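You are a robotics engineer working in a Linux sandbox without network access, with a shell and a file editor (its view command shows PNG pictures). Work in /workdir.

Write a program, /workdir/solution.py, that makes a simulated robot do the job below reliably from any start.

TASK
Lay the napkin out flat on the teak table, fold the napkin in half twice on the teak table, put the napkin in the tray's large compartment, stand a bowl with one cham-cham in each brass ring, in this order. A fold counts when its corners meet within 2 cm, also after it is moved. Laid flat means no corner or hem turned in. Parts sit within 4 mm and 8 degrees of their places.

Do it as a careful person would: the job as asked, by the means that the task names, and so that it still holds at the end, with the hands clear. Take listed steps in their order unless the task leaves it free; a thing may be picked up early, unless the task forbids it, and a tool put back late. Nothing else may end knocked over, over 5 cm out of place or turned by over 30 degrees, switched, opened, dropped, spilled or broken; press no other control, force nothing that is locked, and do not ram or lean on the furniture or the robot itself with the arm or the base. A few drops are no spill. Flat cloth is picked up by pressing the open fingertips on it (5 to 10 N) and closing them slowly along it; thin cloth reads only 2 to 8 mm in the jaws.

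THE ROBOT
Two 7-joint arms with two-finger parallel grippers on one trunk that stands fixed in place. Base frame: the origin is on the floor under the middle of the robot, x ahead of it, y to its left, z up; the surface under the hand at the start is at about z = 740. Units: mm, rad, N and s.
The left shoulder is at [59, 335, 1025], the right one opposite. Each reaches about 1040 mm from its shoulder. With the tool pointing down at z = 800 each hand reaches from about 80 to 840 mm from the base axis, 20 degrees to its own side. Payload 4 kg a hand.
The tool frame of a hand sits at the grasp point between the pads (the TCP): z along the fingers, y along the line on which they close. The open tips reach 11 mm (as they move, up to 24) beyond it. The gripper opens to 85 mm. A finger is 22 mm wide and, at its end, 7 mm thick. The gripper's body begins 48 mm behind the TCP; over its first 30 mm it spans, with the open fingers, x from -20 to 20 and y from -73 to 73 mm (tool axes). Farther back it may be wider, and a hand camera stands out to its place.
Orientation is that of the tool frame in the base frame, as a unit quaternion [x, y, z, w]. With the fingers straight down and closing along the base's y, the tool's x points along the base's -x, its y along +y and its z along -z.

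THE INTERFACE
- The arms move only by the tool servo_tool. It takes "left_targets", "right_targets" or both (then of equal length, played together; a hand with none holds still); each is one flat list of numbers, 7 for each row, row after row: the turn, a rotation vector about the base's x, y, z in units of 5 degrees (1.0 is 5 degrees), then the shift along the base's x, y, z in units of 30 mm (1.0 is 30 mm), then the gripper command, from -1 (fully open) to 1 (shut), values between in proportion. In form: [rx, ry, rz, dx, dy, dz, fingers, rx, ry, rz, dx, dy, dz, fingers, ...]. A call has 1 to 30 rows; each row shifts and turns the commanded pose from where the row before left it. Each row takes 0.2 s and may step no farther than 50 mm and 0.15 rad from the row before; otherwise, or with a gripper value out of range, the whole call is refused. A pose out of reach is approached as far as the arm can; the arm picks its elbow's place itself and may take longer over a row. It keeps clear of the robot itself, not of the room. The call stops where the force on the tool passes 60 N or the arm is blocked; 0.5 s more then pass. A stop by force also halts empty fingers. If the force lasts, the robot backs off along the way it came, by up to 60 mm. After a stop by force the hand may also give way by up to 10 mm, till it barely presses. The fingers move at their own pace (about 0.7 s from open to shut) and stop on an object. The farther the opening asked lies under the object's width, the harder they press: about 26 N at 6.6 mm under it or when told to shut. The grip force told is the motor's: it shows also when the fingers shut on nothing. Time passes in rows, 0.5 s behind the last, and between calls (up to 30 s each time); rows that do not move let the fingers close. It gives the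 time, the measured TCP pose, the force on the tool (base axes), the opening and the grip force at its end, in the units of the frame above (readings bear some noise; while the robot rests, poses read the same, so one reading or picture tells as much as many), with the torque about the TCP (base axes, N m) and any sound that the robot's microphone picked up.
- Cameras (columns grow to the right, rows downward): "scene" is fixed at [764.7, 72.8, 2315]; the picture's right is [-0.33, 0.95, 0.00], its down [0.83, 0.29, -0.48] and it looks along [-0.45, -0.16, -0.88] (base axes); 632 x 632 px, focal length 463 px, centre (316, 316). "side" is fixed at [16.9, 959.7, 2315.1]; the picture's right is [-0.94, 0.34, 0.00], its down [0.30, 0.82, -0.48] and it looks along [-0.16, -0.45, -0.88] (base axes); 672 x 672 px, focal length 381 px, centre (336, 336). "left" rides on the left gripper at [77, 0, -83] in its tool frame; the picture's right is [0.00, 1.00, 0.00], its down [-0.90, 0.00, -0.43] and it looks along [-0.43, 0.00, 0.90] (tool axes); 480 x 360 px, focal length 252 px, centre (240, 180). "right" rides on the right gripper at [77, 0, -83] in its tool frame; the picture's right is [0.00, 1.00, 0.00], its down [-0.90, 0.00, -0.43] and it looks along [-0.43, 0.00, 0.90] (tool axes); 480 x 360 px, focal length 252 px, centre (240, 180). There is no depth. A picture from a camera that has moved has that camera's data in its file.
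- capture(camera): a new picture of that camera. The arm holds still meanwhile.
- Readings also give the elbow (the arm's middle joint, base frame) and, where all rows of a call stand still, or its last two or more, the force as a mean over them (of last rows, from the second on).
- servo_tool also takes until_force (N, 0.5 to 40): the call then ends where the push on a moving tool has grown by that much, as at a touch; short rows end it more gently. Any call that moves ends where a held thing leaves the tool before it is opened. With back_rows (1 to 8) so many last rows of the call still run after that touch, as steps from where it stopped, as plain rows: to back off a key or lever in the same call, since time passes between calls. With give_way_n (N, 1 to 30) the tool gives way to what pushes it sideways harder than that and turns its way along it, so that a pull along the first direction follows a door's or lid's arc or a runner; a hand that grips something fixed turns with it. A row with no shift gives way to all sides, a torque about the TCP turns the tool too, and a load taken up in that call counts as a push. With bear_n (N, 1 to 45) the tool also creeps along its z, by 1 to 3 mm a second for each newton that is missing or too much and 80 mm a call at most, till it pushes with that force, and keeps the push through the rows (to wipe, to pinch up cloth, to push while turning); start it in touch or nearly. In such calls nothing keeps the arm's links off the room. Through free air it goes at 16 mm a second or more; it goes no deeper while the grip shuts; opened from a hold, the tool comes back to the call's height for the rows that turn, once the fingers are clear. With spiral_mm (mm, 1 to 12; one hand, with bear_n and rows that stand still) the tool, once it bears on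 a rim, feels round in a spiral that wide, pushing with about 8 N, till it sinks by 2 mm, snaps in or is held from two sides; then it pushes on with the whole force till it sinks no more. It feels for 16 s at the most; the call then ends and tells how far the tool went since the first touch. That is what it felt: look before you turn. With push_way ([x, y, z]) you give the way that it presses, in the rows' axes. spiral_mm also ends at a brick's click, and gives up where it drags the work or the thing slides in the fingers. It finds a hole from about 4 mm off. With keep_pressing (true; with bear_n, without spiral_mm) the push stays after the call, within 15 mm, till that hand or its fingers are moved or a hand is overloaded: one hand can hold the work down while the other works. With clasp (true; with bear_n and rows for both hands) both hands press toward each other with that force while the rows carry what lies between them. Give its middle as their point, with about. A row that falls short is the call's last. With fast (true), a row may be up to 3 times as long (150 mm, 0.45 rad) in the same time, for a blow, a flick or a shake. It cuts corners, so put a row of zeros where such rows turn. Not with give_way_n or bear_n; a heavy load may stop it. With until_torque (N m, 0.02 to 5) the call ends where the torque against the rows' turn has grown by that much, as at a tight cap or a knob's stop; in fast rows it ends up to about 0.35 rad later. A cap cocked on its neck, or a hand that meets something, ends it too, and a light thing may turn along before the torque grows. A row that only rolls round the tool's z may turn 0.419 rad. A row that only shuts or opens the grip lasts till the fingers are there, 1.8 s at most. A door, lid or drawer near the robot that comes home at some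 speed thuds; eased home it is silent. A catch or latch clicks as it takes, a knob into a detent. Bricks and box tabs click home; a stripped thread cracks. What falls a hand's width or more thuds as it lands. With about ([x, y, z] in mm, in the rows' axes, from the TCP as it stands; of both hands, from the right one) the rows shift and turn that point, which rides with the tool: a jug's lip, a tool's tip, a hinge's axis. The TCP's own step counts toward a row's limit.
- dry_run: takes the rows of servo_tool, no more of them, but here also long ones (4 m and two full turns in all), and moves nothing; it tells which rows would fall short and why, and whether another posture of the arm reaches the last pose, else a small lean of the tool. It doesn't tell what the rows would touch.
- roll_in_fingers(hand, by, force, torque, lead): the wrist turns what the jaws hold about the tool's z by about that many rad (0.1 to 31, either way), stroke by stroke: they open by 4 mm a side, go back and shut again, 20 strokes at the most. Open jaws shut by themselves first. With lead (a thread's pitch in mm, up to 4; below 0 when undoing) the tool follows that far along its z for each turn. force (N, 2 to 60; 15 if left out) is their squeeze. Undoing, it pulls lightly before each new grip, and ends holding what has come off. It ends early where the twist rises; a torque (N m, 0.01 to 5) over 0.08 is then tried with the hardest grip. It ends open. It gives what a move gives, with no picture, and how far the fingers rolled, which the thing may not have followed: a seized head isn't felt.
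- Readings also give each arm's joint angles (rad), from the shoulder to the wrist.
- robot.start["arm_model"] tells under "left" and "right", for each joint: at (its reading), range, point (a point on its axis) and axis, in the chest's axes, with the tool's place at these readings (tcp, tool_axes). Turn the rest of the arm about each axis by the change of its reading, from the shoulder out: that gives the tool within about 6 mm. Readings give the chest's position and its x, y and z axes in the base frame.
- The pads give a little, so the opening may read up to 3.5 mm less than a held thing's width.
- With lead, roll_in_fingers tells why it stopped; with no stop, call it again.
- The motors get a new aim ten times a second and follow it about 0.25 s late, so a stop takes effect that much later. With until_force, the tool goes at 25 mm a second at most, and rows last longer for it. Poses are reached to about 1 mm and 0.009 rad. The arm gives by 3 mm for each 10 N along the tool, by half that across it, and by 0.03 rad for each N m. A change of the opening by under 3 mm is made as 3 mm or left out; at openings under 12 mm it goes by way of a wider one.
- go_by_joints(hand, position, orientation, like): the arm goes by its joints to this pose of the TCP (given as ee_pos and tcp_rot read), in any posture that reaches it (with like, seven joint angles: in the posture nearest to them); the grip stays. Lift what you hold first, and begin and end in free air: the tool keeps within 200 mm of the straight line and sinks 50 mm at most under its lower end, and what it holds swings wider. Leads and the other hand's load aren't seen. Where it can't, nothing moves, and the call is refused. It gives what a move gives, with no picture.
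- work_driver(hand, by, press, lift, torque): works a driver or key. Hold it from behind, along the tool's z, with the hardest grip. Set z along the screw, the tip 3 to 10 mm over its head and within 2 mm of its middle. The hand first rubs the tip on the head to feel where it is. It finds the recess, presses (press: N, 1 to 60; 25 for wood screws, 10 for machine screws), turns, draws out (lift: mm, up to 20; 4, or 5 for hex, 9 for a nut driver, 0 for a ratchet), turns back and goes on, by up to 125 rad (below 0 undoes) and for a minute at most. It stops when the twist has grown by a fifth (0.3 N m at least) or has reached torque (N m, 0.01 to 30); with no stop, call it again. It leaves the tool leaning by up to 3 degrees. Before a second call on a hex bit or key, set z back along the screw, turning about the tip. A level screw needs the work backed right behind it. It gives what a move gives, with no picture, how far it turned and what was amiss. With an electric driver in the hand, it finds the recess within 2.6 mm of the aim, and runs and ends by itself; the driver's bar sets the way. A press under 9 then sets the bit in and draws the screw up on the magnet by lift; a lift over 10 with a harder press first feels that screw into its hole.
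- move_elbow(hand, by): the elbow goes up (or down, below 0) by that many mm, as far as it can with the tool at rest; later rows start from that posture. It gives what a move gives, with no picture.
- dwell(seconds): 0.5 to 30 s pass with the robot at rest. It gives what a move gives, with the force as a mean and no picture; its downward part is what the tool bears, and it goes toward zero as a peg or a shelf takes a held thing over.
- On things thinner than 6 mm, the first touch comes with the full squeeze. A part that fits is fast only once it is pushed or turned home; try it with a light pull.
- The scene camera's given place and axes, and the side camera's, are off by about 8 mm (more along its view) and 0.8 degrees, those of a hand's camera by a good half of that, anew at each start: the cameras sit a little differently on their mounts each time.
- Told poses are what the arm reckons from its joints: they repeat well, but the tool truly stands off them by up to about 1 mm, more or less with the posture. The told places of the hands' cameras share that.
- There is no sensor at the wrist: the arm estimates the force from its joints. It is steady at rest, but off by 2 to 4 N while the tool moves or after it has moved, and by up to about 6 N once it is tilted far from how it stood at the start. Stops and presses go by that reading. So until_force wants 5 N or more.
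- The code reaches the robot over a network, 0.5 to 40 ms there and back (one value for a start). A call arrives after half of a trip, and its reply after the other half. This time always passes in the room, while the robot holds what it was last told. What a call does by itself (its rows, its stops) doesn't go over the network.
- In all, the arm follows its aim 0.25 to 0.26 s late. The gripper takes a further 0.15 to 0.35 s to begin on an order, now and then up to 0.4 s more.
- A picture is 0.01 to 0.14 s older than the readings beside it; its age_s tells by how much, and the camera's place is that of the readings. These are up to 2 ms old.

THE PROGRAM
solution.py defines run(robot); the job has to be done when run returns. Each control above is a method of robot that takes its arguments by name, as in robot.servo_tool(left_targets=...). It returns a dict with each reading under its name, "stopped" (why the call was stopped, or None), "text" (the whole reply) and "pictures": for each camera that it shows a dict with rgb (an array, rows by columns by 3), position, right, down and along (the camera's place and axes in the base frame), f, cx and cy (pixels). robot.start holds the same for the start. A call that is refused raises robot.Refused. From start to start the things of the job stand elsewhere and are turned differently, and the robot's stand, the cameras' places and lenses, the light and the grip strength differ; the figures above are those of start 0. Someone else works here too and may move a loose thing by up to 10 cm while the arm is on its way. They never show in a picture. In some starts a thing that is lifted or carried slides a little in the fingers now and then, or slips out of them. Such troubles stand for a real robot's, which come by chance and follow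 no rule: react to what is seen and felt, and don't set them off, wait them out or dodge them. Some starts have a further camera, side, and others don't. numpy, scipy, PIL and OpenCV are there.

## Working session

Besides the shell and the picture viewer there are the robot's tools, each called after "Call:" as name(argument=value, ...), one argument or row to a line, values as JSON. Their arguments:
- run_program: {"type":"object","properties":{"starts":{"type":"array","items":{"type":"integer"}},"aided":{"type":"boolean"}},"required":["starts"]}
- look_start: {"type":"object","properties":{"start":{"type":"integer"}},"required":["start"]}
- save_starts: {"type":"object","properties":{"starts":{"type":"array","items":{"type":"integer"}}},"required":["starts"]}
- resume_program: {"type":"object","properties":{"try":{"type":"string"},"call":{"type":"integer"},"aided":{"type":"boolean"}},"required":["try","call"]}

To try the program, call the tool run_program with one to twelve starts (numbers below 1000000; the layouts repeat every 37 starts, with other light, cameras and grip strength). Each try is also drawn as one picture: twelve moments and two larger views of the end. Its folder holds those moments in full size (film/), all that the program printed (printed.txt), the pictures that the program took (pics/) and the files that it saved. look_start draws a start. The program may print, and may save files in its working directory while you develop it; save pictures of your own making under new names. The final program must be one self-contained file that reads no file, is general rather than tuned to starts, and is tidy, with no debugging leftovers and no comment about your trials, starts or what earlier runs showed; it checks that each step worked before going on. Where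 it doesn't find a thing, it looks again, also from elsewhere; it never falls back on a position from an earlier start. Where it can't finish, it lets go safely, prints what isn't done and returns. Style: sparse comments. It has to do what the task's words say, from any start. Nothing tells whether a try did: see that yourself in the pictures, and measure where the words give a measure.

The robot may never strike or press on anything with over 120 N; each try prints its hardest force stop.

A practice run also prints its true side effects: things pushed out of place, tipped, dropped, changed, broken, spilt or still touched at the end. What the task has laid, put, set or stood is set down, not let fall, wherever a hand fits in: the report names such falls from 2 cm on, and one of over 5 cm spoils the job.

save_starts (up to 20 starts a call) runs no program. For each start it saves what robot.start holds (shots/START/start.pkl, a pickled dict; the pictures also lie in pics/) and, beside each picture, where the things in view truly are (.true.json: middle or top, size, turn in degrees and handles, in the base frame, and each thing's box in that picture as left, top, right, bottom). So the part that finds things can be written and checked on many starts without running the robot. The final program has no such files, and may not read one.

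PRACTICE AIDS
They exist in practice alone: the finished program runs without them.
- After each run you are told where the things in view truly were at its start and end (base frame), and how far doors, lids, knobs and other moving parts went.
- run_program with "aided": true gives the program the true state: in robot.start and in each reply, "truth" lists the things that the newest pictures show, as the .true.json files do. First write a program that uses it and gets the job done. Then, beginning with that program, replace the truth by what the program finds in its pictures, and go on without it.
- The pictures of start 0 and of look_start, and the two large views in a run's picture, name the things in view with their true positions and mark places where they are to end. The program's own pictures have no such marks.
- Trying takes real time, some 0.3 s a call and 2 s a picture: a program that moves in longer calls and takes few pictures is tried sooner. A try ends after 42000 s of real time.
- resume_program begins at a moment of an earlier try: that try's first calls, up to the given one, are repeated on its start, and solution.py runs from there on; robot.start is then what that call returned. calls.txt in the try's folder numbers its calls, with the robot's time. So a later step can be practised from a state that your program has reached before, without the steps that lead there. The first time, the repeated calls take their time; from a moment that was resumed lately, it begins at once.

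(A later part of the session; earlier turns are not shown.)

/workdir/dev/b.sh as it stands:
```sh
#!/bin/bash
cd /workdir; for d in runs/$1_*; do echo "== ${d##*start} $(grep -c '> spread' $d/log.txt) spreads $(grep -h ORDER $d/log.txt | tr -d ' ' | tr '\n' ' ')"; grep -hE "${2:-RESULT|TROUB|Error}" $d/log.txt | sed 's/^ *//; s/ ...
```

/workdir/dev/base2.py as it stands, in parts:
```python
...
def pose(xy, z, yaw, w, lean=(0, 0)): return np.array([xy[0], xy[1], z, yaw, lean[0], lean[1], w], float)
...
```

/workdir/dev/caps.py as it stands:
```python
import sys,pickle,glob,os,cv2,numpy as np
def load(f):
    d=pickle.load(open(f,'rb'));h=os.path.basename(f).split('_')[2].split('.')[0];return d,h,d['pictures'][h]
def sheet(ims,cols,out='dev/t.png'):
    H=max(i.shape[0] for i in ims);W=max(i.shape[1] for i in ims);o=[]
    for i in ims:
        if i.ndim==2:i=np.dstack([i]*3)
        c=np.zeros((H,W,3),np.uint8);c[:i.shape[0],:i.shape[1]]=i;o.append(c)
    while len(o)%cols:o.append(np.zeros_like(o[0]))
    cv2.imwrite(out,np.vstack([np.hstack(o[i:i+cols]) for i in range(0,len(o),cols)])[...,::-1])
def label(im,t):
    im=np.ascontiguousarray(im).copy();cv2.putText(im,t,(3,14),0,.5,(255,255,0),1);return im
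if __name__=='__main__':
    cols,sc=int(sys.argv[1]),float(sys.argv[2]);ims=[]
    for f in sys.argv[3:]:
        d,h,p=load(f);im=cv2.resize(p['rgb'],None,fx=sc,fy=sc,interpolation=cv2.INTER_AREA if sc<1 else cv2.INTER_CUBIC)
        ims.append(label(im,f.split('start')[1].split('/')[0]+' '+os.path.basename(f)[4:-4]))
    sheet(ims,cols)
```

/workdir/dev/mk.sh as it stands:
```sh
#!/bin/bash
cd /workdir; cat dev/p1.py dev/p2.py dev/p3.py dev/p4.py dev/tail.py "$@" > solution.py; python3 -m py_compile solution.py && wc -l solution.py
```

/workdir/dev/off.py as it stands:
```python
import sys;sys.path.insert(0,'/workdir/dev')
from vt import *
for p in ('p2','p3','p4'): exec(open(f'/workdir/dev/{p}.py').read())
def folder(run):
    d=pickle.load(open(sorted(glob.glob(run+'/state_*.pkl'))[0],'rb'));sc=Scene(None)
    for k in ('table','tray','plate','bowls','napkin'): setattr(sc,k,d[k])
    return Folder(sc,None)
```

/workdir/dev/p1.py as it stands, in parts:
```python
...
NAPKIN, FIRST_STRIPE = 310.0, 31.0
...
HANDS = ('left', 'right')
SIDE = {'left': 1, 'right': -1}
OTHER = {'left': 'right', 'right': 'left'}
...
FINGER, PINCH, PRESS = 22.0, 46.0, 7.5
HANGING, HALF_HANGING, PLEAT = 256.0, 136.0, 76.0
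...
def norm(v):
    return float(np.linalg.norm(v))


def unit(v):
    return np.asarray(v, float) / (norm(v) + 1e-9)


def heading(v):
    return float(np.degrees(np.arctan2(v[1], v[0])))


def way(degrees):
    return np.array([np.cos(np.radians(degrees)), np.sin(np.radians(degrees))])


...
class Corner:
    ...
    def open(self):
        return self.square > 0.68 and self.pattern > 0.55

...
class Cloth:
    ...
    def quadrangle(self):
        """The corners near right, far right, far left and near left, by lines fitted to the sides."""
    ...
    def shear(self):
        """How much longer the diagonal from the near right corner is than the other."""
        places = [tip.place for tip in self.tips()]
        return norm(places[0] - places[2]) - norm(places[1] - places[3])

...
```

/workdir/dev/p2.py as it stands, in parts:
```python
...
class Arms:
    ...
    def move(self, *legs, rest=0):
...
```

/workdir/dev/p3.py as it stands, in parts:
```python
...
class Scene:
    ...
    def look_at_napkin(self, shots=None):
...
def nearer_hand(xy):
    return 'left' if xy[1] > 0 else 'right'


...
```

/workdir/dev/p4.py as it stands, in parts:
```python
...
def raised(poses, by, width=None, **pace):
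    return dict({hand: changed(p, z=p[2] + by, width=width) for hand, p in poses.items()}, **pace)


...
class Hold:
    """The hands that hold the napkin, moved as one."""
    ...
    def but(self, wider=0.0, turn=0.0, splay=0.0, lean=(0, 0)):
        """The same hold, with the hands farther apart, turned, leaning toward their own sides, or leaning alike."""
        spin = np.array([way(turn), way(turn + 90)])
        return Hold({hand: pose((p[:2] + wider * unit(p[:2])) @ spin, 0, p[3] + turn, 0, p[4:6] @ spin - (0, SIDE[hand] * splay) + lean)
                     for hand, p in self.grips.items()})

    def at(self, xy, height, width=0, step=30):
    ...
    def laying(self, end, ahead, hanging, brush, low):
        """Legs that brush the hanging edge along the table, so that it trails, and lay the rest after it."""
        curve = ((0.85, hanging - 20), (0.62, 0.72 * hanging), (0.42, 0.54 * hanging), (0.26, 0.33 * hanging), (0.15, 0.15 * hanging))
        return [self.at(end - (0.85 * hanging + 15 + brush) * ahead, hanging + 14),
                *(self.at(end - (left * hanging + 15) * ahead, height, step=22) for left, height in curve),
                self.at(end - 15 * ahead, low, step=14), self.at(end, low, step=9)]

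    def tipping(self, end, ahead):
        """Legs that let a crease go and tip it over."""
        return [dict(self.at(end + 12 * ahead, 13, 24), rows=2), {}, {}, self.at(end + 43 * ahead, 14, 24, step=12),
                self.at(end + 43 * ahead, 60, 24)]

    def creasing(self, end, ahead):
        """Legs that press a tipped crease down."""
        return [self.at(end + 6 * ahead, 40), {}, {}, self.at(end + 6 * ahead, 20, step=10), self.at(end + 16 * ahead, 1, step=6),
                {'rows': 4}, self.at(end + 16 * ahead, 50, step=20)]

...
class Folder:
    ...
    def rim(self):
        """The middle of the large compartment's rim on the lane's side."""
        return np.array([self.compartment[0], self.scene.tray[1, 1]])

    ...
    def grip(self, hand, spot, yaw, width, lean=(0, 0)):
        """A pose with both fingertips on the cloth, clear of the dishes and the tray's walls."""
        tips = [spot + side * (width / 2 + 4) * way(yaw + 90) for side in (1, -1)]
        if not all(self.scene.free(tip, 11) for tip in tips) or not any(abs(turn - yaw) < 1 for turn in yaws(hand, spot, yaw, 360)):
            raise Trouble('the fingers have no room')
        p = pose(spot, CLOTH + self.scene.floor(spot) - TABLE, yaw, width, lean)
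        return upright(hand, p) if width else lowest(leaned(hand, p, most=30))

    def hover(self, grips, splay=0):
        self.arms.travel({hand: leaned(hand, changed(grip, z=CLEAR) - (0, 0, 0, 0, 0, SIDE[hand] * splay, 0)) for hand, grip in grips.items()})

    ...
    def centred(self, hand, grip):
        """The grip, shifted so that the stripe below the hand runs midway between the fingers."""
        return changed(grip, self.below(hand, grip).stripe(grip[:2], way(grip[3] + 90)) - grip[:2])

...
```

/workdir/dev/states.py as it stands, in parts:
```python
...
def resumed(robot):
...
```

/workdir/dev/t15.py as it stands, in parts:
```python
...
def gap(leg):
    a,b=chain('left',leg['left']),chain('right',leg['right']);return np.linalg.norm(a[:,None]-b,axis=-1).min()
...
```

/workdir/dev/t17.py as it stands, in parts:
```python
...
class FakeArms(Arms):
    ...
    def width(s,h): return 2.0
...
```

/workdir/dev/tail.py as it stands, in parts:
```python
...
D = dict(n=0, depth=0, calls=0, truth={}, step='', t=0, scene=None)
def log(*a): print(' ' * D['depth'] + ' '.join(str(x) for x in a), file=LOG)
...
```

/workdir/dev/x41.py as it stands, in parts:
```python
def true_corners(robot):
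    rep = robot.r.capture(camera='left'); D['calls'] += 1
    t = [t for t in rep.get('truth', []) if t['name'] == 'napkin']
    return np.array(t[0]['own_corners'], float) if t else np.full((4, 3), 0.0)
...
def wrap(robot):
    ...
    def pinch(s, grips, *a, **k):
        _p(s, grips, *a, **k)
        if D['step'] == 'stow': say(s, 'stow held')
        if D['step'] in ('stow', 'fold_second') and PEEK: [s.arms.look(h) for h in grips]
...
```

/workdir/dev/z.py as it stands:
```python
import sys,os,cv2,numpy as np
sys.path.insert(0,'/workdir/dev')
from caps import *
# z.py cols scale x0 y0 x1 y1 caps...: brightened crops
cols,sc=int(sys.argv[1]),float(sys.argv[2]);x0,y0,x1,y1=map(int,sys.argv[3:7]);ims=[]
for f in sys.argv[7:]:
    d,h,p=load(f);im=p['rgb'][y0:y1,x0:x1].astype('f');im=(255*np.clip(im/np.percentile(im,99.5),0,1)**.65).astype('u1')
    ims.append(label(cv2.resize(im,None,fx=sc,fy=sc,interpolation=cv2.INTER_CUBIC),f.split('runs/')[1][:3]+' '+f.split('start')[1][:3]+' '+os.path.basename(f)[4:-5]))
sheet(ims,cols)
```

View /workdir/dev/t.png

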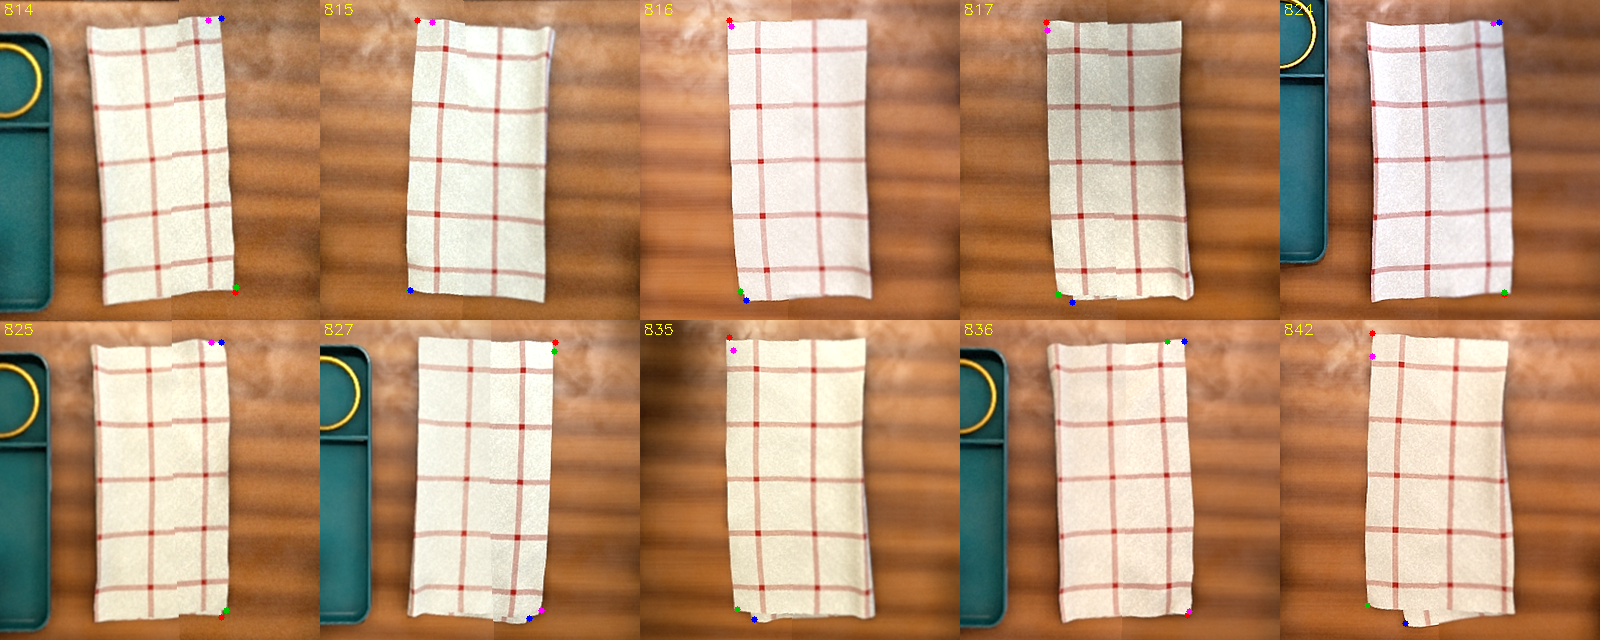

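```bash
cd /workdir; grep -h "> pinch" runs/104_start815/log.txt | tail -3 | cut -c1-200; ls runs/104_start814/cap*fold_second* | wc -l; python3 dev/z.py 8 0.55 60 0 420 330 $(ls runs/104_start814/cap_*left_fold_second.pkl | tail -4) $(ls runs/104_start814/cap_*right_fold_second.pkl | tail -4) $(ls runs/104_start815/cap_*left_fold_second.pkl | tail -4) $(ls runs/104_start815/cap_*right_fold_second.pkl | tail -4) $(ls runs/104_start825/cap_*left_fold_second.pkl | tail -4) $(ls runs/104_start825/cap_*right_fold_second.pkl | tail -4) $(ls runs/104_start817/cap_*left_fold_second.pkl | tail -4) $(ls runs/104_start817/cap_*right_fold_second.pkl | tail -4); sed -n '/STAGE freed/,/RESULT second/p' runs/104_start814/log.txt | grep servo | cut -c1-170; diff <(grep -n "shear() < 0" dev/p4_093.py) <(grep -n "shear() < 0" dev/p4.py); cat dev/t17.py | head -60
```

```text
 > pinch {'right': array([ 440.1,    0.4,  741.4, -177. ,    0. ,    0. ,   46. ]), 'left': array([724.1,  12.4, 742.5, 183. ,   6. ,   0.3,  46. ])}
 > pinch {'left': array([460.6,  58.7, 742.4, 267.9,  -0.2,  -5. ,  76. ]), 'right': array([ 451.9,  -43.5,  742.4, -272.1,    0.2,    5. ,   76. ])} {'left': array([ 1., -0.]), 'right': array([ 1., -
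 > pinch {'right': array([ 620.3, -134.7,  741.4, -180.9,    0. ,    0. ,   42. ])} {'right': array([0., 1.])}
12
 #77 servo 124.0 l [555.6 -51.2 819.1] F[ 0.3 -0.8 -2.3] w14.1/0.0 r [ 569.7 -173.5  819.2] F[0.4 1.1 0.1] w14.1/0.1  
 #78 servo 125.1 l [555.9 -51.1 795.3] F[ 0.8 -1.3  0.4] w14.1/0.0 r [ 569.4 -173.2  795.3] F[-1.4 -0.6 -2.1] w14.1/0.0  
 #79 servo 126.6 l [555.3 -51.1 768.9] F[ 0.9 -2.1  2.6] w14.1/0.1 r [ 571.1 -173.5  770. ] F[-1.1 -1.2  0.8] w14.1/0.0  
 #80 servo 130.7 l [590.8 -48.4 759.7] F[ 1.3 -0.6  0.4] w85.1/0.1 r [ 605.9 -169.   760.6] F[-1.6  0.1  2.5] w85.1/0.5  
 #81 servo 131.6 l [591.3 -48.5 799.2] F[ 0.  -0.7 -0.5] w85.1/0.0 r [ 606.  -169.1  799.6] F[ 0.7  0.5 -0.7] w85.1/0.0  
 #85 servo 132.8 l [576.7 -49.1 819.5] F[-0.4 -1.9 -1.3] w13.7/0.1 r [ 591.6 -172.   820.7] F[-0.6  1.6 -0.7] w13.7/0.1  
 #86 servo 133.9 l [576.4 -48.4 796.3] F[-0.4  0.1 -0.5] w13.7/0.0 r [ 591.6 -171.7  796.6] F[-1.   0.8  0.6] w13.7/0.0  
 #87 servo 135.4 l [577.3 -48.7 768.6] F[1.  0.3 3.2] w13.7/0.0 r [ 591.  -171.5  768.1] F[-0.5  0.7 -0.2] w13.7/0.0  
 #88 servo 139.5 l [614.1 -46.4 758.7] F[ 0.1 -2.6  1.4] w85.1/0.2 r [ 628.1 -167.   757.6] F[0.1 0.8 0.4] w85.1/0.1  
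 #89 servo 140.4 l [614.4 -46.7 798.4] F[-0.9 -0.8  1. ] w85.1/0.1 r [ 627.2 -166.3  797.2] F[ 0.1 -1.8 -0.4] w85.1/0.1  
 #93 servo 141.8 l [597.4 -56.7 821.2] F[ 1.4  0.4 -0.8] w13.7/0.1 r [ 610.2 -167.6  821.1] F[-0.7  0.1 -0.6] w14.1/0.0  
 #94 servo 142.9 l [597.2 -56.7 797.2] F[ 1.2 -1.6  0.7] w13.7/0.1 r [ 610.3 -167.7  798. ] F[-1.3  2.6 -1. ] w14.1/0.2  
 #95 servo 144.4 l [598.2 -56.8 769.2] F[-0.7 -1.2  2.4] w13.7/0.0 r [ 610.1 -167.5  769. ] F[-0.5 -0.3 -0.7] w14.1/0.0  
 #96 servo 148.5 l [637.3 -54.2 756.4] F[-0.2 -1.4  2.3] w85.1/0.3 r [ 649.4 -162.9  756.2] F[-1.4  1.2  1.9] w85.1/0.2  
 #97 servo 149.4 l [637.4 -54.5 796. ] F[ 0.9  0.9 -1. ] w85.1/0.1 r [ 650.1 -162.7  795.2] F[-1.4 -0.6 -2.4] w85.1/0.1  
 #101 servo 150.4 l [637.6 -53.7 851.9] F[ 1.1 -1.1 -0.3] w85.1/0.0 r [ 649.5 -162.5  851.2] F[-0.3 -0.5 -2.1] w85.1/0.1  
 #102 servo 155.9 l [598.6  41.4 986.3] F[ 2.8 -1.5  0.6] w85.1/0.0 r [ 599.6 -273.1  985.2] F[ 0.1 -0.9 -1. ] w85.1/0.2  
0a1
> 407:        hold, ahead = Hold(grips), way(-90 if cloth.shear() < 0 else 90)
src=open('/workdir/dev/t15.py').read().split('for tx,ty')[0];exec(src)
import json
class FakeArms(Arms):
    def __init__(s): s.pose={h:aside(h) for h in HANDS};s.reading={h+'_joint angles':[0]*7 for h in HANDS};s.reset();s.drift={}
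    def reset(s): s.gap=999;s.lean=0;s.step=0;s.rows=0;s.bad=0;s.low=0
    def width(s,h): return 2.0
    def force(s,h): return np.array([0,0,7.5*(s.pose[h][2]<746)])
    def play(s,path):
        s.rows+=len(path)+1.5
        for a,b in zip(path,path[1:]):
            s.pose.update(b);s.reading.update({h+'_ee_pos':tool_frame(p)[0] for h,p in b.items()});s.at=dict(s.pose) if gap(s.pose)<s.gap else getattr(s,'at',0);s.gap=min(s.gap,gap(s.pose))
            for h in b:
                s.step=max(s.step,norm(tool_frame(a[h])[0]-tool_frame(b[h])[0]),50/.15*(tool_frame(a[h])[1]*tool_frame(b[h])[1].inv()).magnitude())
                if b[h][6]<60: s.lean=max(s.lean,norm(b[h][4:6]));s.low=max(s.low,norm(b[h][4:6])*(b[h][2]<755))
                tcp,turn=tool_frame(b[h]);s.bad=max(s.bad,norm(tcp-WRIST*turn.apply([0,0,1])-SHOULDER[h]))
class Rect:
    def __init__(s,c,hx,hy): s.centre=np.array(c,float);s.q=s.centre+np.array([(-hx,-hy),(hx,-hy),(hx,hy),(-hx,hy)])
    def quadrangle(s): return s.q
    square=Cloth.square
    def stripe(s,p,a): return p
    def margin(s,p,a): return 31
    def tips(s): return {'left':Corner(0,s.q[3],way(-90),way(0)),'right':Corner(1,s.q[0],way(0),way(90))}
class Diamond(Rect):
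    def __init__(s,c): s.centre=np.array(c,float);s.q=s.centre+np.array([(0,-112),(112,0),(0,112),(-112,0)])
_fold=Folder.fold
def fold(s,grips,moves,c,**k):
    if len(grips)==1:
        h,=grips;print('    ',h,grips[h][4:6].round(),moves[0][3][h].round(),round(norm(moves[0][3][h][:2]-moves[0][-1][h][:2])),[l[h][4:6].round().astype(int).tolist() for l in moves[0] if h in l][::2])
    _fold(s,grips,moves,c,**k)
Folder.fold=fold
tables=set()
for k in range(37):
    d=json.load(open(glob.glob(f'/workdir/shots/{k}/pics/*scene*.true.json')[0]));d=d if isinstance(d,list) else d['things']
    tables|={tuple((t.get('centre') or t.get('top'))[:2]) for t in d if t['name']=='teak table'}
for c in sorted(tables):
    c=np.array(c);arms=FakeArms();sc=Scene(arms);sc.table=c+np.outer((-.5,.5),TABLE_SIZE);sc.tray=c+(-100,-308)+np.outer((-.5,.5),TRAY_SIZE);sc.plate=c+(60,-203+343+70);sc.bowls=[c+(-200,-203+370+38)]
    arms.wall=sc.table[1,0]+5;f=Folder(sc,None);f.centred=lambda h,g:g;out=[];flat=Rect(f.middle,155,155)
    f.stretch=lambda half,xy,h:by_corners(114)
    def draw(h):
        f.pinch_corners({h:f.corner_grips(flat.tips())[h]});f.draw_out(h)
    for name,job in dict(s0=lambda:f.spread(f.corner_grips(flat.tips()),0),sR=lambda:f.spread(f.corner_grips(flat.tips()),-90),sL=lambda:f.spread(f.corner_grips(flat.tips()),90),
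        scL=lambda:arms.move(by_corners(114).at(f.middle,330)) or arms.reset() or arms.move(*f.scraping(by_corners(114),'left')),scR=lambda:arms.move(by_corners(114).at(f.middle,330)) or arms.reset() or arms.move(*f.scraping(by_corners(114),'right')),dL=lambda:draw('left'),dR=lambda:draw('right'),f1=lambda:f.fold_first(flat),f2=lambda:f.fold_second(Rect(f.crease_place+(50,0),80,158)),st=lambda:f.stow(Rect((f.front+125,sc.tray[1,1]+150),80,80)),sm=lambda:f.smooth(Rect((f.front+125,sc.tray[1,1]+150),80,80)),sm2=lambda:f.smooth(Rect(f.compartment,80,80))).items():
        if len(sys.argv)>1 and name not in sys.argv: continue
        sc.look_pair=None;arms.travel({h:view(h,np.array([f.middle[0],f.lane+95*sd,TABLE]),340,90*sd) for h,sd in SIDE.items()});arms.reset()
        try: job();out.append(f'{name} g{arms.gap:.0f} l{arms.lean:.0f}/{arms.low:.0f}'+(f' STEP{arms.step:.0f}' if arms.step>49.5 else '')+(f' FAR{arms.bad:.0f}' if arms.bad>726 else ''))
        except Exception as e: out.append(f'{name} X {str(e)[-22:]}')
    print(c.astype(int),'|'.join(out))
```

View /workdir/dev/t.png

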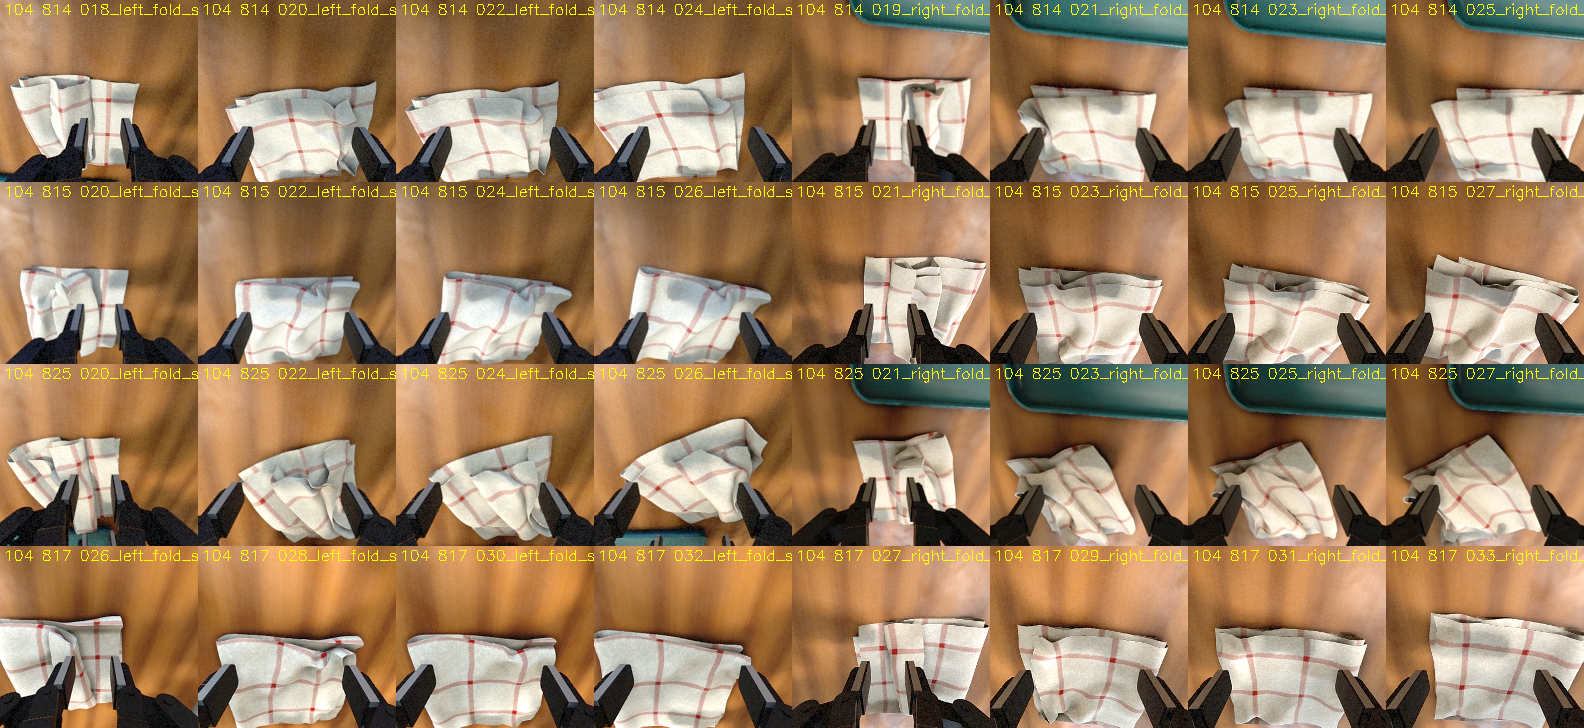

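```bash
cd /workdir; sed -n '1,/for tx,ty/p' dev/t15.py | cut -c1-260
```

```text
exec(open('/workdir/dev/off.py').read())
def chain(hand,p):
    tcp,turn=tool_frame(p);f=turn.apply([0,0,1]);w=tcp-WRIST*f;w0=w-SHOULDER[hand];sp=norm(w0);q=[0,np.arccos(w0[2]/sp)-np.arccos((UPPER_ARM**2+sp**2-FOREARM**2)/(2*UPPER_ARM*sp))]
    d=unit((w-SHOULDER[hand])[:2]);e=SHOULDER[hand]+UPPER_ARM*np.append(np.sin(q[1])*d,np.cos(q[1]))
    pts=[np.linspace(SHOULDER[hand],e,12),np.linspace(e,w,10),np.linspace(w,tcp-70*f,9),[tcp+turn.apply(CAMERA_AT)]]
    return np.vstack(pts)
def gap(leg):
    a,b=chain('left',leg['left']),chain('right',leg['right']);return np.linalg.norm(a[:,None]-b,axis=-1).min()
for tx,ty in ((633,-42),(683,8),(483,8),(483,58),(683,-92),(733,-142),(533,-242),(483,-92),(683,208),(683,308)):
```

```bash
cd /workdir; cat > dev/t30.py <<'E'
exec(open('/workdir/dev/t15.py').read().split('for tx,ty')[0])
for tx,ty in ((483,-92),(483,58),(533,-242),(583,-142),(633,-42),(683,-92),(683,8),(683,208),(683,308),(733,-142)):
    front=max(tx-290+35,min(300,tx+290-470));rim=ty-203;o=[]
    for far in HANDS:
        lane=rim+185
        if abs(lane)>120 and far!=nearer_hand((0,lane)): continue
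        for a in (-90,90):
            ahead=way(a);end=np.array([max(front,320)+155,rim+164])+86*ahead;r=[]
            for bn,bf in ((20,10),(10,10),(10,0),(0,10),(0,0),(-10,10)):
                hold=Hold({far:pose((140,0),0,180*SIDE[far],0,-bf*ahead),OTHER[far]:pose((-140,0),0,180*SIDE[OTHER[far]],0,-bn*ahead)})
                try:
                    legs=hold.laying(end,ahead,136,95,13)+hold.tipping(end,ahead)[3:]
                    g=[gap(l) for l in legs];r.append('%3d/%3d'%(min(g[:3]),min(g[3:])))
                except Trouble: r.append('   X   ')
            print((tx,ty),'far',far[0],'ahead',a,' '.join(r),'lean',max(round(abs(l[far][4])) for l in legs))
E
python3 dev/t30.py
```

```text
(483, -92) far l ahead -90 189/173 160/167 195/181 113/150 147/177  68/111 lean 18
(483, -92) far l ahead 90 129/137 170/168 140/134 186/202 171/169 191/206 lean 11
(483, -92) far r ahead -90 112/ 96 137/110 107/101 176/132 146/123 206/171 lean 0
(483, -92) far r ahead 90 159/204 109/164 131/195  80/130  93/160  64/ 95 lean 0
(483, 58) far l ahead -90 181/192 133/170 165/201  97/128 124/166  66/ 96 lean 6
(483, 58) far l ahead 90 119/115 153/137 118/119 193/176 159/154 206/206 lean 0
(483, 58) far r ahead -90 126/122 157/148 120/128 198/191 163/166 202/206 lean 3
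(483, 58) far r ahead 90 188/187 139/173 174/195  99/128 129/168  67/ 88 lean 9
(533, -242) far r ahead -90  82/ 75  99/ 92  90/ 87 119/107 109/102 160/121 lean 0
(533, -242) far r ahead 90 106/179  91/132 101/151  73/101  82/118  58/ 88 lean 0
(583, -142) far r ahead -90 104/ 88 121/103  98/ 96 159/120 137/113 206/149 lean 0
(583, -142) far r ahead 90 138/198  95/158 111/186  76/119  87/144  59/ 90 lean 0
(633, -42) far l ahead -90 178/164 132/158 169/177  84/126 116/161  33/ 83 lean 21
(633, -42) far l ahead 90 105/ 98 147/133 116/100 181/173 161/135 186/206 lean 13
(633, -42) far r ahead -90  87/102 117/119  78/101 160/147 124/128 203/189 lean 2
(633, -42) far r ahead 90 145/187  95/137 127/178  58/ 90  83/130  48/ 59 lean 8
(683, -92) far l ahead -90 164/153 135/143 174/161  87/125 124/153  37/ 80 lean 30
(683, -92) far l ahead 90 107/ 80 153/117 117/ 86 167/166 151/131 176/190 lean 22
(683, -92) far r ahead -90  42/ 78  79/ 87  40/ 57 128/115  90/ 91 182/151 lean 5
(683, -92) far r ahead 90 111/165  53/113  89/146  34/ 65  65/ 95  23/ 44 lean 11
(683, 8) far l ahead -90 156/159 108/150 146/170  55/102  90/141  11/ 58 lean 22
(683, 8) far l ahead 90  84/ 76 125/ 95  91/ 54 175/140 139/101 181/192 lean 16
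(683, 8) far r ahead -90  59/ 60 103/ 92  76/ 67 157/128 123/ 94 187/177 lean 12
(683, 8) far r ahead 90 137/165  88/136 124/175  34/ 86  67/123  19/ 42 lean 18
(683, 208) far l ahead -90  99/152  53/ 99  85/139  28/ 47  64/ 90  26/ 28 lean 7
(683, 208) far l ahead 90  50/ 81  72/ 85  43/ 66 118/114  81/ 87 171/139 lean 4
(683, 308) far l ahead -90 105/135  68/ 88  96/119  57/ 63  80/ 82  45/ 47 lean 2
(683, 308) far l ahead 90  28/ 74  61/ 94  28/ 78  93/110  62/ 91 141/137 lean 0
(733, -142) far r ahead -90  38/ 64  57/ 74  24/ 39 101/ 92  66/ 59 159/129 lean 11
(733, -142) far r ahead 90  94/141  67/ 86 103/125  27/ 37  59/ 71  27/ 30 lean 15
```

```bash
cd /workdir; grep -n "shear()" dev/p4_0*.py | cut -c1-200; grep -n -A1 "def fold_first" dev/p4_093.py | cut -c1-170; dev/b.sh 093 'RESULT|ORDER|STAGE' 8; dev/b.sh 089 'RESULT (strip|second)|STAGE placed|STAGE aim' 3
```

```text
dev/p4_093.py:383:        hold, ahead = Hold(grips), way(-90 if cloth.shear() > 0 else 90)
dev/p4_095.py:383:        hold, ahead = Hold(grips), way(-90 if cloth.shear() < 0 else 90)
374:    def fold_first(self, cloth):
375-        """Lifts the napkin by its middle and lays the halves down together, so that the lower one stands out at the near end."""
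== 750 0 spreads 
 aim [8. -1.] -1.8 max 158 A [-59 -141] B [-14 -112] D [-4 -10] z [45 98 5 1] C [629 -27] w [1.6, 3.6]
 placed max 82 A [-40 -71] B [-14 -36] D [-4 -11] z [7 23 1 1] C [629 -27] w [1.6, 3.6]
 freed max 86 A [-42 -71] B [-10 9] D [-3 -11] z [8 1 1 1] C [629 -27] w [23.7, 23.7]
 ploughed max 40 A [-30 16] B [-7 12] D [-5 -10] z [19 1 1 1] C [625 -19] w [85.3, 84.8]
 ploughed max 41 A [-24 25] B [-5 16] D [-6 -9] z [15 1 1 1] C [626 -18] w [85.3, 85.3]
second max 41 A [-31 16] B [-10 13] D [-3 -10] z [15 1 1 1] short [31 0] rect [169 170] v 19
align max 40 A [-29 17] B [-9 13] D [-4 -11] z [14 1 1 1] short [26 2] rect [162 169] v 86
 stow held max 40 A [-31 16] B [-11 13] D [-3 -10] z [12 1 1 1] C [409 -52] w [70.7, 3.1]
== 740 4 spreads ORDER[2,1,0,3] 
strip near top-bottom [3. 8. 0.] far [4. 13. 0.] len 316 316 rect [158. 327.] skew -3 C [691. -45. 741.]
 aim [2.4 -2.2] 2.6 x [-143. -129. 0. -2.] y [-12. 2. 0. -13.] z [26. 54. 1. 1.] C [685. -44. 741.] w [2.8, 2.8]
 placed x [-120. -90. 0. -2.] y [-13. 2. 0. -12.] z [9. 8. 1. 1.] C [692. -48. 741.] w [2.8, 2.8]
== 742 3 spreads ORDER[0,3,2,1] 
strip near top-bottom [13. 17. 0.] far [9. 4. -2.] len 309 314 rect [162. 327.] skew 2 C [639. -129. 741.]
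 aim [-15.5 -18.9] 3.0 x [-144. -132. 0. -8.] y [-11. 9. 0. -1.] z [49. 55. 1. 4.] C [635. -148. 741.] w [2.2, 3.3]
 placed x [-112. -100. 0. -9.] y [-32. -11. 0. 0.] z [5. 8. 1. 4.] C [630. -146. 741.] w [2.2, 3.3]
== 743 1 spreads ORDER[3,2,1,0] 
strip near top-bottom [-7. 10. 0.] far [-9. 6. 0.] len 314 316 rect [161. 323.] skew 2 C [621. 16. 741.]
 aim [0.7 -5.8] -1.3 x [-130. -131. 0. 9.] y [-22. -8. 0. -6.] z [43. 44. 1. 1.] C [617. 14. 741.] w [3.1, 3.6]
 placed x [-94. -93. 0. 9.] y [-19. -6. 0. -6.] z [4. 4. 1. 1.] C [624. 9. 741.] w [3.1, 3.6]
== 744 2 spreads ORDER[3,2,1,0] 
strip near top-bottom [-1. 13. 0.] far [-3. 1. 2.] len 313 316 rect [154. 326.] skew 1 C [630. -35. 743.]
 aim [7.2 -0. ] 1.7 x [-145. -138. 0. 4.] y [-29. -8. 0. -1.] z [38. 45. 3. 1.] C [634. -35. 743.] w [10.9, 3.2]
 placed x [-100. -90. 0. 4.] y [-27. -6. 0. -1.] z [4. 4. 3. 1.] C [634. -35. 743.] w [10.9, 3.2]
== 746 1 spreads ORDER[3,2,1,0] 
strip near top-bottom [-6. 2. 1.] far [-10. 1. 0.] len 313 317 rect [158. 330.] skew 2 C [677. -148. 741.]
 aim [7.6 -1.7] -0.5 x [-128. -129. 0. 9.] y [-6. -3. 0. -2.] z [54. 54. 1. 1.] C [678. -148. 741.] w [3.5, 3.1]
 placed x [-69. -70. 0. 9.] y [-10. -7. 0. -1.] z [11. 10. 1. 1.] C [675. -145. 741.] w [3.5, 3.1]
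== 747 1 spreads ORDER[3,2,1,0] 
strip near top-bottom [-4. 14. 0.] far [-7. -1. 1.] len 313 316 rect [159. 326.] skew 1 C [623. 12. 742.]
 aim [-23.1 -21.4] 3.9 x [-171. -120. 0. 6.] y [-47. 16. 0. 0.] z [6. 54. 2. 1.] C [616. -9. 742.] w [3.3, 3.3]
 placed x [-154. -98. 0. 6.] y [-59. -7. 0. 2.] z [10. 8. 2. 1.] C [612. -8. 742.] w [3.3, 3.3]
== 750 1 spreads ORDER[0,3,2,1] 
strip near top-bottom [16. 15. 0.] far [11. 3. 4.] len 308 314 rect [159. 330.] skew 1 C [630. -28. 745.]
 aim [13.2 -1.6] 1.2 x [-144. -134. 0. -10.] y [-25. -8. 0. -4.] z [28. 56. 5. 1.] C [626. -25. 745.] w [2.9, 2.9]
 placed x [-105. -82. 0. -10.] y [-27. -7. 0. -5.] z [15. 9. 3. 1.] C [631. -27. 743.] w [2.9, 2.9]
== 753 1 spreads ORDER[3,2,1,0] 
strip near top-bottom [-7. 12. 0.] far [-10. 8. 0.] len 314 317 rect [157. 330.] skew -1 C [727. 306. 741.]
 aim [0.2 2.4] -6.0 x [-129. -121. 0. 11.] y [-28. -6. 0. -6.] z [43. 55. 1. 1.] C [720. 315. 741.] w [3.1, 3.1]
 placed x [-86. -69. 0. 11.] y [-26. -2. 0. -5.] z [7. 9. 1. 1.] C [721. 312. 741.] w [3.1, 3.1]
== 761 3 spreads ORDER[0,3,2,1] 
strip near top-bottom [13. 16. 0.] far [9. 17. 3.] len 306 310 rect [157. 332.] skew 0 C [627. -238. 757.]
== 762 2 spreads ORDER[0,3,2,1] 
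strip near top-bottom [-6. -33. 0.] far [-5. 14. -1.] len 314 316 rect [166. 321.] skew -5 C [784. -146. 741.]
 aim [0.3 -0.9] -1.8 x [-130. -154. 0. 7.] y [5. -42. 0. -9.] z [41. 32. 1. 2.] C [784. -149. 741.] w [2.5, 2.9]
 placed x [-87. -114. 0. 7.] y [-1. -49. 0. -10.] z [2. 10. 1. 2.] C [784. -147. 741.] w [2.5, 2.9]
== 763 10 spreads 
== 770 1 spreads ORDER[3,2,1,0] 
strip near top-bottom [-11. 3. 1.] far [-14. 2. 2.] len 313 316 rect [154. 332.] skew 2 C [721. -94. 743.]
```

```bash
cd /workdir; ls runs/104_start817/state*fold_first* runs/104_start814/state*fold_first* runs/104_start824/state*fold_first*; cat > dev/x46.py <<'E'
def trial(robot):
    scene, s = resumed(robot)
    wrap(robot); arms = s.arms
    cloth = scene.look_at_napkin(); K0 = np.array(D['truth']['napkin'][0]['own_corners'], float)
    near_right, far_right, far_left, near_left = q = cloth.quadrangle()
    own = [int(np.argmin(np.linalg.norm(K0[:, :2] - c, axis=1))) for c in q]
    along, far = unit(far_right + far_left - near_right - near_left), nearer_hand(cloth.centre)
    spots = {OTHER[far]: (near_right + near_left) / 2 + 15 * along, far: (far_right + far_left) / 2 - 15 * along}
    grips = {hand: s.grip(hand, spot, heading(along) + 180 * SIDE[hand], PINCH) for hand, spot in spots.items()}
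    s.hover(grips, splay=10)
    grips = {hand: s.centred(hand, grip) for hand, grip in grips.items()}
    base = Hold(grips); s.pinch(grips); log('STAGE far', far, 'shear', round(cloth.shear()))
    def tell(what, ahead):
        K = true_corners(robot)[own]; A, B, C, Dd = K[[0, 3, 2, 1] if ahead[1] < 0 else [3, 0, 1, 2]]
        f = lambda d: np.array([-d[:2] @ ahead, d[0], d[2]]).round().astype(int)
        log('STAGE', what, 'B-A', f(B - A), 'C-D', f(C - Dd), 'w', [arms.width(h) for h in (OTHER[far], far)])
    arms.move(base.but(splay=12).at(base.centre, HALF_HANGING + 28, step=20))
    toward = way(90 * SIDE[OTHER[far]])
    for sign, bn, bf, low in ((1, 20, 10, 13), (1, 0, -12, 13), (1, 10, 0, 13), (1, 30, 20, 13), (1, 10, 0, 5), (-1, -12, 10, 13), (-1, 0, 20, 13), (-1, 0, 20, 5), (-1, 0, 20, 22)):
        ahead = sign * toward
        hold = Hold({h: pose(p, 0, p[3], 0, -(bf if h == far else bn) * ahead) for h, p in base.but(turn=-heading(along)).grips.items()})
        end = np.array([max(s.front, 320) + NAPKIN / 2, s.rim[1] + 164]) + 86 * ahead
        start, *legs = hold.laying(end, ahead, HALF_HANGING, 95, low)
        try:
            arms.move(dict(raised({hand: start[hand] for hand in HANDS}, 14), step=20), {'rows': 4})
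            tell('  hang', ahead)
            arms.move(start, *legs[:2]); tell('  half', ahead)
            arms.move(*legs[2:], rest=1); tell(f'LAID {sign} near {bn} far {bf} low {low}', ahead)
        except Trouble as e: log('TROUBLE', e)
        if low != 22: arms.move(hold.at(end - 60 * ahead, 100, step=25), hold.at(end - 86 * ahead, HALF_HANGING + 28, step=25))
    arms.move(*hold.tipping(end, ahead)); tell('tipped', ahead)
    arms.move(*hold.creasing(end, ahead)); tell('creased', ahead)
E
python3 dev/emb.py runs/104_start8{14,17,24}/state*fold_first*; dev/mk.sh dev/states.py dev/x41.py dev/x46.py
```

```text
runs/104_start814/state_37_fold_first.pkl
runs/104_start817/state_108_fold_first.pkl
runs/104_start824/state_57_fold_first.pkl
1743 solution.py
```

Call:
resume_program(
  try="104_start814",
  call=37,
  aided=true,
)

```text
start 814: the program ran to its end; ended at 177 s after 78 calls; force stops 0; side effects: none; picture: runs/105_start814/film.png
truly, at the start (base frame, mm): napkin middle [503.0, -54.0, 763.0], its own corners [[580.0, -128.0, 741.0], [569.0, -22.0, 741.0], [517.0, 51.0, 741.0], [397.0, -135.0, 741.0]], 28% lying open; teak table top [633.0, -42.0, 740.0], turned 90.0 degrees; tray's large compartment top [584.0, -350.0, 744.0], turned 90.0 degrees; steel katori bowl middle [538.0, 360.0, 754.0], turned -87.0 degrees; coconut cham-cham middle [681.0, 274.0, 755.0], turned 168.0 degrees; steel katori bowl middle [400.0, 164.0, 754.0], turned -166.0 degrees; coconut cham-cham middle [670.0, 220.0, 755.0], turned 168.0 degrees; teal tray middle [533.0, -350.0, 749.0], turned -90.0 degrees; sweets plate middle [675.0, 247.0, 748.0], turned 78.0 degrees
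truly, at the end (base frame, mm): napkin middle [525.0, -117.0, 742.0], its own corners [[683.0, -41.0, 741.0], [674.0, -41.0, 744.0], [362.0, -46.0, 742.0], [367.0, -55.0, 741.0]], 51% lying open; teak table top [633.0, -42.0, 740.0], turned 90.0 degrees; tray's large compartment top [584.0, -350.0, 744.0], turned 90.0 degrees; steel katori bowl middle [538.0, 360.0, 754.0], turned -87.0 degrees; coconut cham-cham middle [681.0, 274.0, 755.0], turned 168.0 degrees; steel katori bowl middle [400.0, 164.0, 754.0], turned -166.0 degrees; coconut cham-cham middle [670.0, 220.0, 755.0], turned 168.0 degrees; teal tray middle [533.0, -350.0, 749.0], turned -90.0 degrees; sweets plate middle [675.0, 247.0, 748.0], turned 78.0 degrees
```

```bash
cd /workdir; grep -hE 'STAGE|TROUB|Error' runs/105_*/log.txt | cut -c1-150
```

```text
STAGE far right shear -20
STAGE   hang B-A [7 9 6] C-D [17 10  0] w [2.1, 2.1]
STAGE   half B-A [5 9 0] C-D [8 9 1] w [2.1, 2.1]
STAGE LAID 1 near 20 far 10 low 13 B-A [ 2 10  1] C-D [ 5 10  1] w [2.1, 2.1]
STAGE   hang B-A [12  9  3] C-D [39  8 -3] w [2.1, 2.1]
STAGE   half B-A [6 8 0] C-D [16  5  0] w [2.1, 2.1]
STAGE LAID 1 near 0 far -12 low 13 B-A [5 8 0] C-D [14  6  0] w [2.1, 2.1]
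STAGE   hang B-A [11 10  5] C-D [34  9 -1] w [2.1, 2.1]
STAGE   half B-A [7 9 0] C-D [12  7  0] w [2.1, 2.1]
STAGE LAID 1 near 10 far 0 low 13 B-A [ 5 10  0] C-D [10  7  0] w [2.1, 2.1]
STAGE   hang B-A [12  9  7] C-D [21  9  2] w [2.1, 2.1]
STAGE   half B-A [4 9 0] C-D [10  9  0] w [2.1, 2.1]
STAGE LAID 1 near 30 far 20 low 13 B-A [-1  8  1] C-D [ 5 10  1] w [2.1, 2.1]
STAGE   hang B-A [10 10  5] C-D [24  9  0] w [2.1, 2.1]
STAGE   half B-A [5 9 0] C-D [6 9 1] w [2.1, 2.1]
STAGE LAID 1 near 10 far 0 low 5 B-A [-1 10  1] C-D [ 4 10  1] w [2.1, 2.1]
STAGE   hang B-A [ 8 -9 -5] C-D [26 -8  2] w [2.1, 2.1]
STAGE   half B-A [24 -5  0] C-D [ 5 -5  1] w [2.1, 2.1]
STAGE LAID -1 near -12 far 10 low 13 B-A [21 -5  0] C-D [ 6 -5  3] w [2.1, 2.1]
STAGE   hang B-A [14 -8 -3] C-D [34 -7  5] w [2.1, 2.1]
STAGE   half B-A [19 -4  0] C-D [ 0 -7  0] w [2.1, 2.1]
STAGE LAID -1 near 0 far 20 low 13 B-A [15 -4  0] C-D [ 2 -7  3] w [2.1, 2.1]
STAGE   hang B-A [15 -8 -2] C-D [31 -7  6] w [2.1, 2.1]
STAGE   half B-A [19 -3  0] C-D [ 0 -6  0] w [2.1, 2.1]
STAGE LAID -1 near 0 far 20 low 5 B-A [ 9 -4  1] C-D [-1 -7  3] w [2.1, 2.1]
STAGE   hang B-A [ 4 -9 -3] C-D [28 -7  5] w [2.1, 2.1]
STAGE   half B-A [15 -5  0] C-D [ 0 -7  0] w [2.1, 2.1]
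STAGE LAID -1 near 0 far 20 low 22 B-A [11 -5  0] C-D [ 0 -8  3] w [2.1, 2.1]
STAGE tipped B-A [12 -5  0] C-D [ 1 -8  3] w [23.9, 23.9]
STAGE creased B-A [ 9 -5  1] C-D [ 0 -9  3] w [0.0, 0.0]
```

```bash
cd /workdir; python3 - <<'E'
x=open('dev/x46.py').read()
a=x.index("    for sign, bn, bf, low in")
x=x[:a]+'''    tests = ((-1, -12, 12, 2, 15), (-1, 0, 12, 2, 15), (-1, 0, 12, 2, 45), (-1, -12, 12, 0, 45), (1, 12, -12, 2, 15), (1, 20, 0, 2, 15), (1, 20, 0, 2, 45), (-1, 0, 12, 3, 30))
    for k, (sign, bn, bf, low, drag) in enumerate(tests):
        ahead = sign * toward
        hold = Hold({h: pose(p, 0, p[3], 0, -(bf if h == far else bn) * ahead) for h, p in base.but(turn=-heading(along)).grips.items()})
        end = np.array([max(s.front, 320) + NAPKIN / 2, s.rim[1] + 164]) + 86 * ahead
        start, *legs = hold.laying(end - (drag - 15) * ahead, ahead, HALF_HANGING, 110 - drag, low)
        try:
            arms.move(dict(raised({hand: start[hand] for hand in HANDS}, 14), step=20), {'rows': 4})
            arms.move(start, *legs[:-1], rest=1); tell('  down', ahead)
            arms.move(hold.at(end, low, step=9), rest=1); tell(f'LAID {sign} near {bn} far {bf} low {low} drag {drag}', ahead)
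        except Trouble as e: log('TROUBLE', e)
        if k < len(tests) - 1: arms.move(hold.at(end - 60 * ahead, 100, step=25), hold.at(end - 86 * ahead, HALF_HANGING + 28, step=25))
    arms.move(hold.at(end + 4 * ahead, 12, step=6), rest=1); tell('risen', ahead); end = end + 4 * ahead
    arms.move(*hold.tipping(end, ahead)); tell('tipped', ahead)
    arms.move(*hold.creasing(end, ahead)); tell('creased', ahead)
'''
open('dev/x46.py','w').write(x)
E
dev/mk.sh dev/states.py dev/x41.py dev/x46.py
```

```text
1744 solution.py
```

Call:
resume_program(
  try="104_start814",
  call=37,
  aided=true,
)

```text
start 814: the program ran to its end; ended at 171 s after 65 calls; force stops 0; side effects: none; picture: runs/106_start814/film.png
truly, at the start (base frame, mm): napkin middle [503.0, -54.0, 763.0], its own corners [[580.0, -128.0, 741.0], [569.0, -22.0, 741.0], [517.0, 51.0, 741.0], [397.0, -135.0, 741.0]], 28% lying open; teak table top [633.0, -42.0, 740.0], turned 90.0 degrees; tray's large compartment top [584.0, -350.0, 744.0], turned 90.0 degrees; steel katori bowl middle [538.0, 360.0, 754.0], turned -87.0 degrees; coconut cham-cham middle [681.0, 274.0, 755.0], turned 168.0 degrees; steel katori bowl middle [400.0, 164.0, 754.0], turned -166.0 degrees; coconut cham-cham middle [670.0, 220.0, 755.0], turned 168.0 degrees; teal tray middle [533.0, -350.0, 749.0], turned -90.0 degrees; sweets plate middle [675.0, 247.0, 748.0], turned 78.0 degrees
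truly, at the end (base frame, mm): napkin middle [527.0, -112.0, 742.0], its own corners [[687.0, -41.0, 741.0], [677.0, -41.0, 744.0], [364.0, -39.0, 741.0], [370.0, -45.0, 741.0]], 50% lying open; teak table top [633.0, -42.0, 740.0], turned 90.0 degrees; tray's large compartment top [584.0, -350.0, 744.0], turned 90.0 degrees; steel katori bowl middle [538.0, 360.0, 754.0], turned -87.0 degrees; coconut cham-cham middle [681.0, 274.0, 755.0], turned 168.0 degrees; steel katori bowl middle [400.0, 164.0, 754.0], turned -166.0 degrees; coconut cham-cham middle [670.0, 220.0, 755.0], turned 168.0 degrees; teal tray middle [533.0, -350.0, 749.0], turned -90.0 degrees; sweets plate middle [675.0, 247.0, 748.0], turned 78.0 degrees
```

```bash
cd /workdir; grep -hE 'STAGE|TROUB|Error' runs/106_*/log.txt | cut -c1-150
```

```text
STAGE far right shear -20
STAGE   down B-A [22 -1  0] C-D [ 0 -4  2] w [2.1, 2.1]
STAGE LAID -1 near -12 far 12 low 2 drag 15 B-A [23  0  0] C-D [-1 -5  2] w [2.1, 2.1]
STAGE   down B-A [ 6 -6  1] C-D [-1 -9  1] w [2.1, 2.1]
STAGE LAID -1 near 0 far 12 low 2 drag 15 B-A [ 6 -6  1] C-D [-2 -9  1] w [2.1, 2.1]
STAGE   down B-A [ 6 -6  1] C-D [ -1 -10   1] w [2.1, 2.1]
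STAGE LAID -1 near 0 far 12 low 2 drag 45 B-A [ 5 -5  1] C-D [ -1 -10   1] w [2.1, 2.1]
STAGE   down B-A [10 -4  1] C-D [-2 -8  1] w [2.1, 2.1]
STAGE LAID -1 near -12 far 12 low 0 drag 45 B-A [10 -4  1] C-D [-1 -8  1] w [2.1, 2.1]
STAGE   down B-A [0 6 1] C-D [19  5  0] w [2.1, 2.1]
STAGE LAID 1 near 12 far -12 low 2 drag 15 B-A [0 6 1] C-D [20  4  0] w [2.1, 2.1]
STAGE   down B-A [0 8 1] C-D [8 8 0] w [2.1, 2.1]
STAGE LAID 1 near 20 far 0 low 2 drag 15 B-A [-1  8  1] C-D [7 8 0] w [2.1, 2.1]
STAGE   down B-A [0 8 1] C-D [8 8 0] w [2.1, 2.1]
STAGE LAID 1 near 20 far 0 low 2 drag 45 B-A [0 8 1] C-D [7 8 0] w [2.1, 2.1]
STAGE   down B-A [ 6 -7  0] C-D [ 0 -9  3] w [2.1, 2.1]
STAGE LAID -1 near 0 far 12 low 3 drag 30 B-A [ 5 -7  0] C-D [  0 -10   3] w [2.1, 2.1]
STAGE risen B-A [ 6 -7  0] C-D [ 0 -9  3] w [2.1, 2.1]
STAGE tipped B-A [ 6 -6  0] C-D [ 0 -9  3] w [23.9, 23.9]
STAGE creased B-A [ 6 -6  0] C-D [  0 -10   3] w [0.0, 0.0]
```

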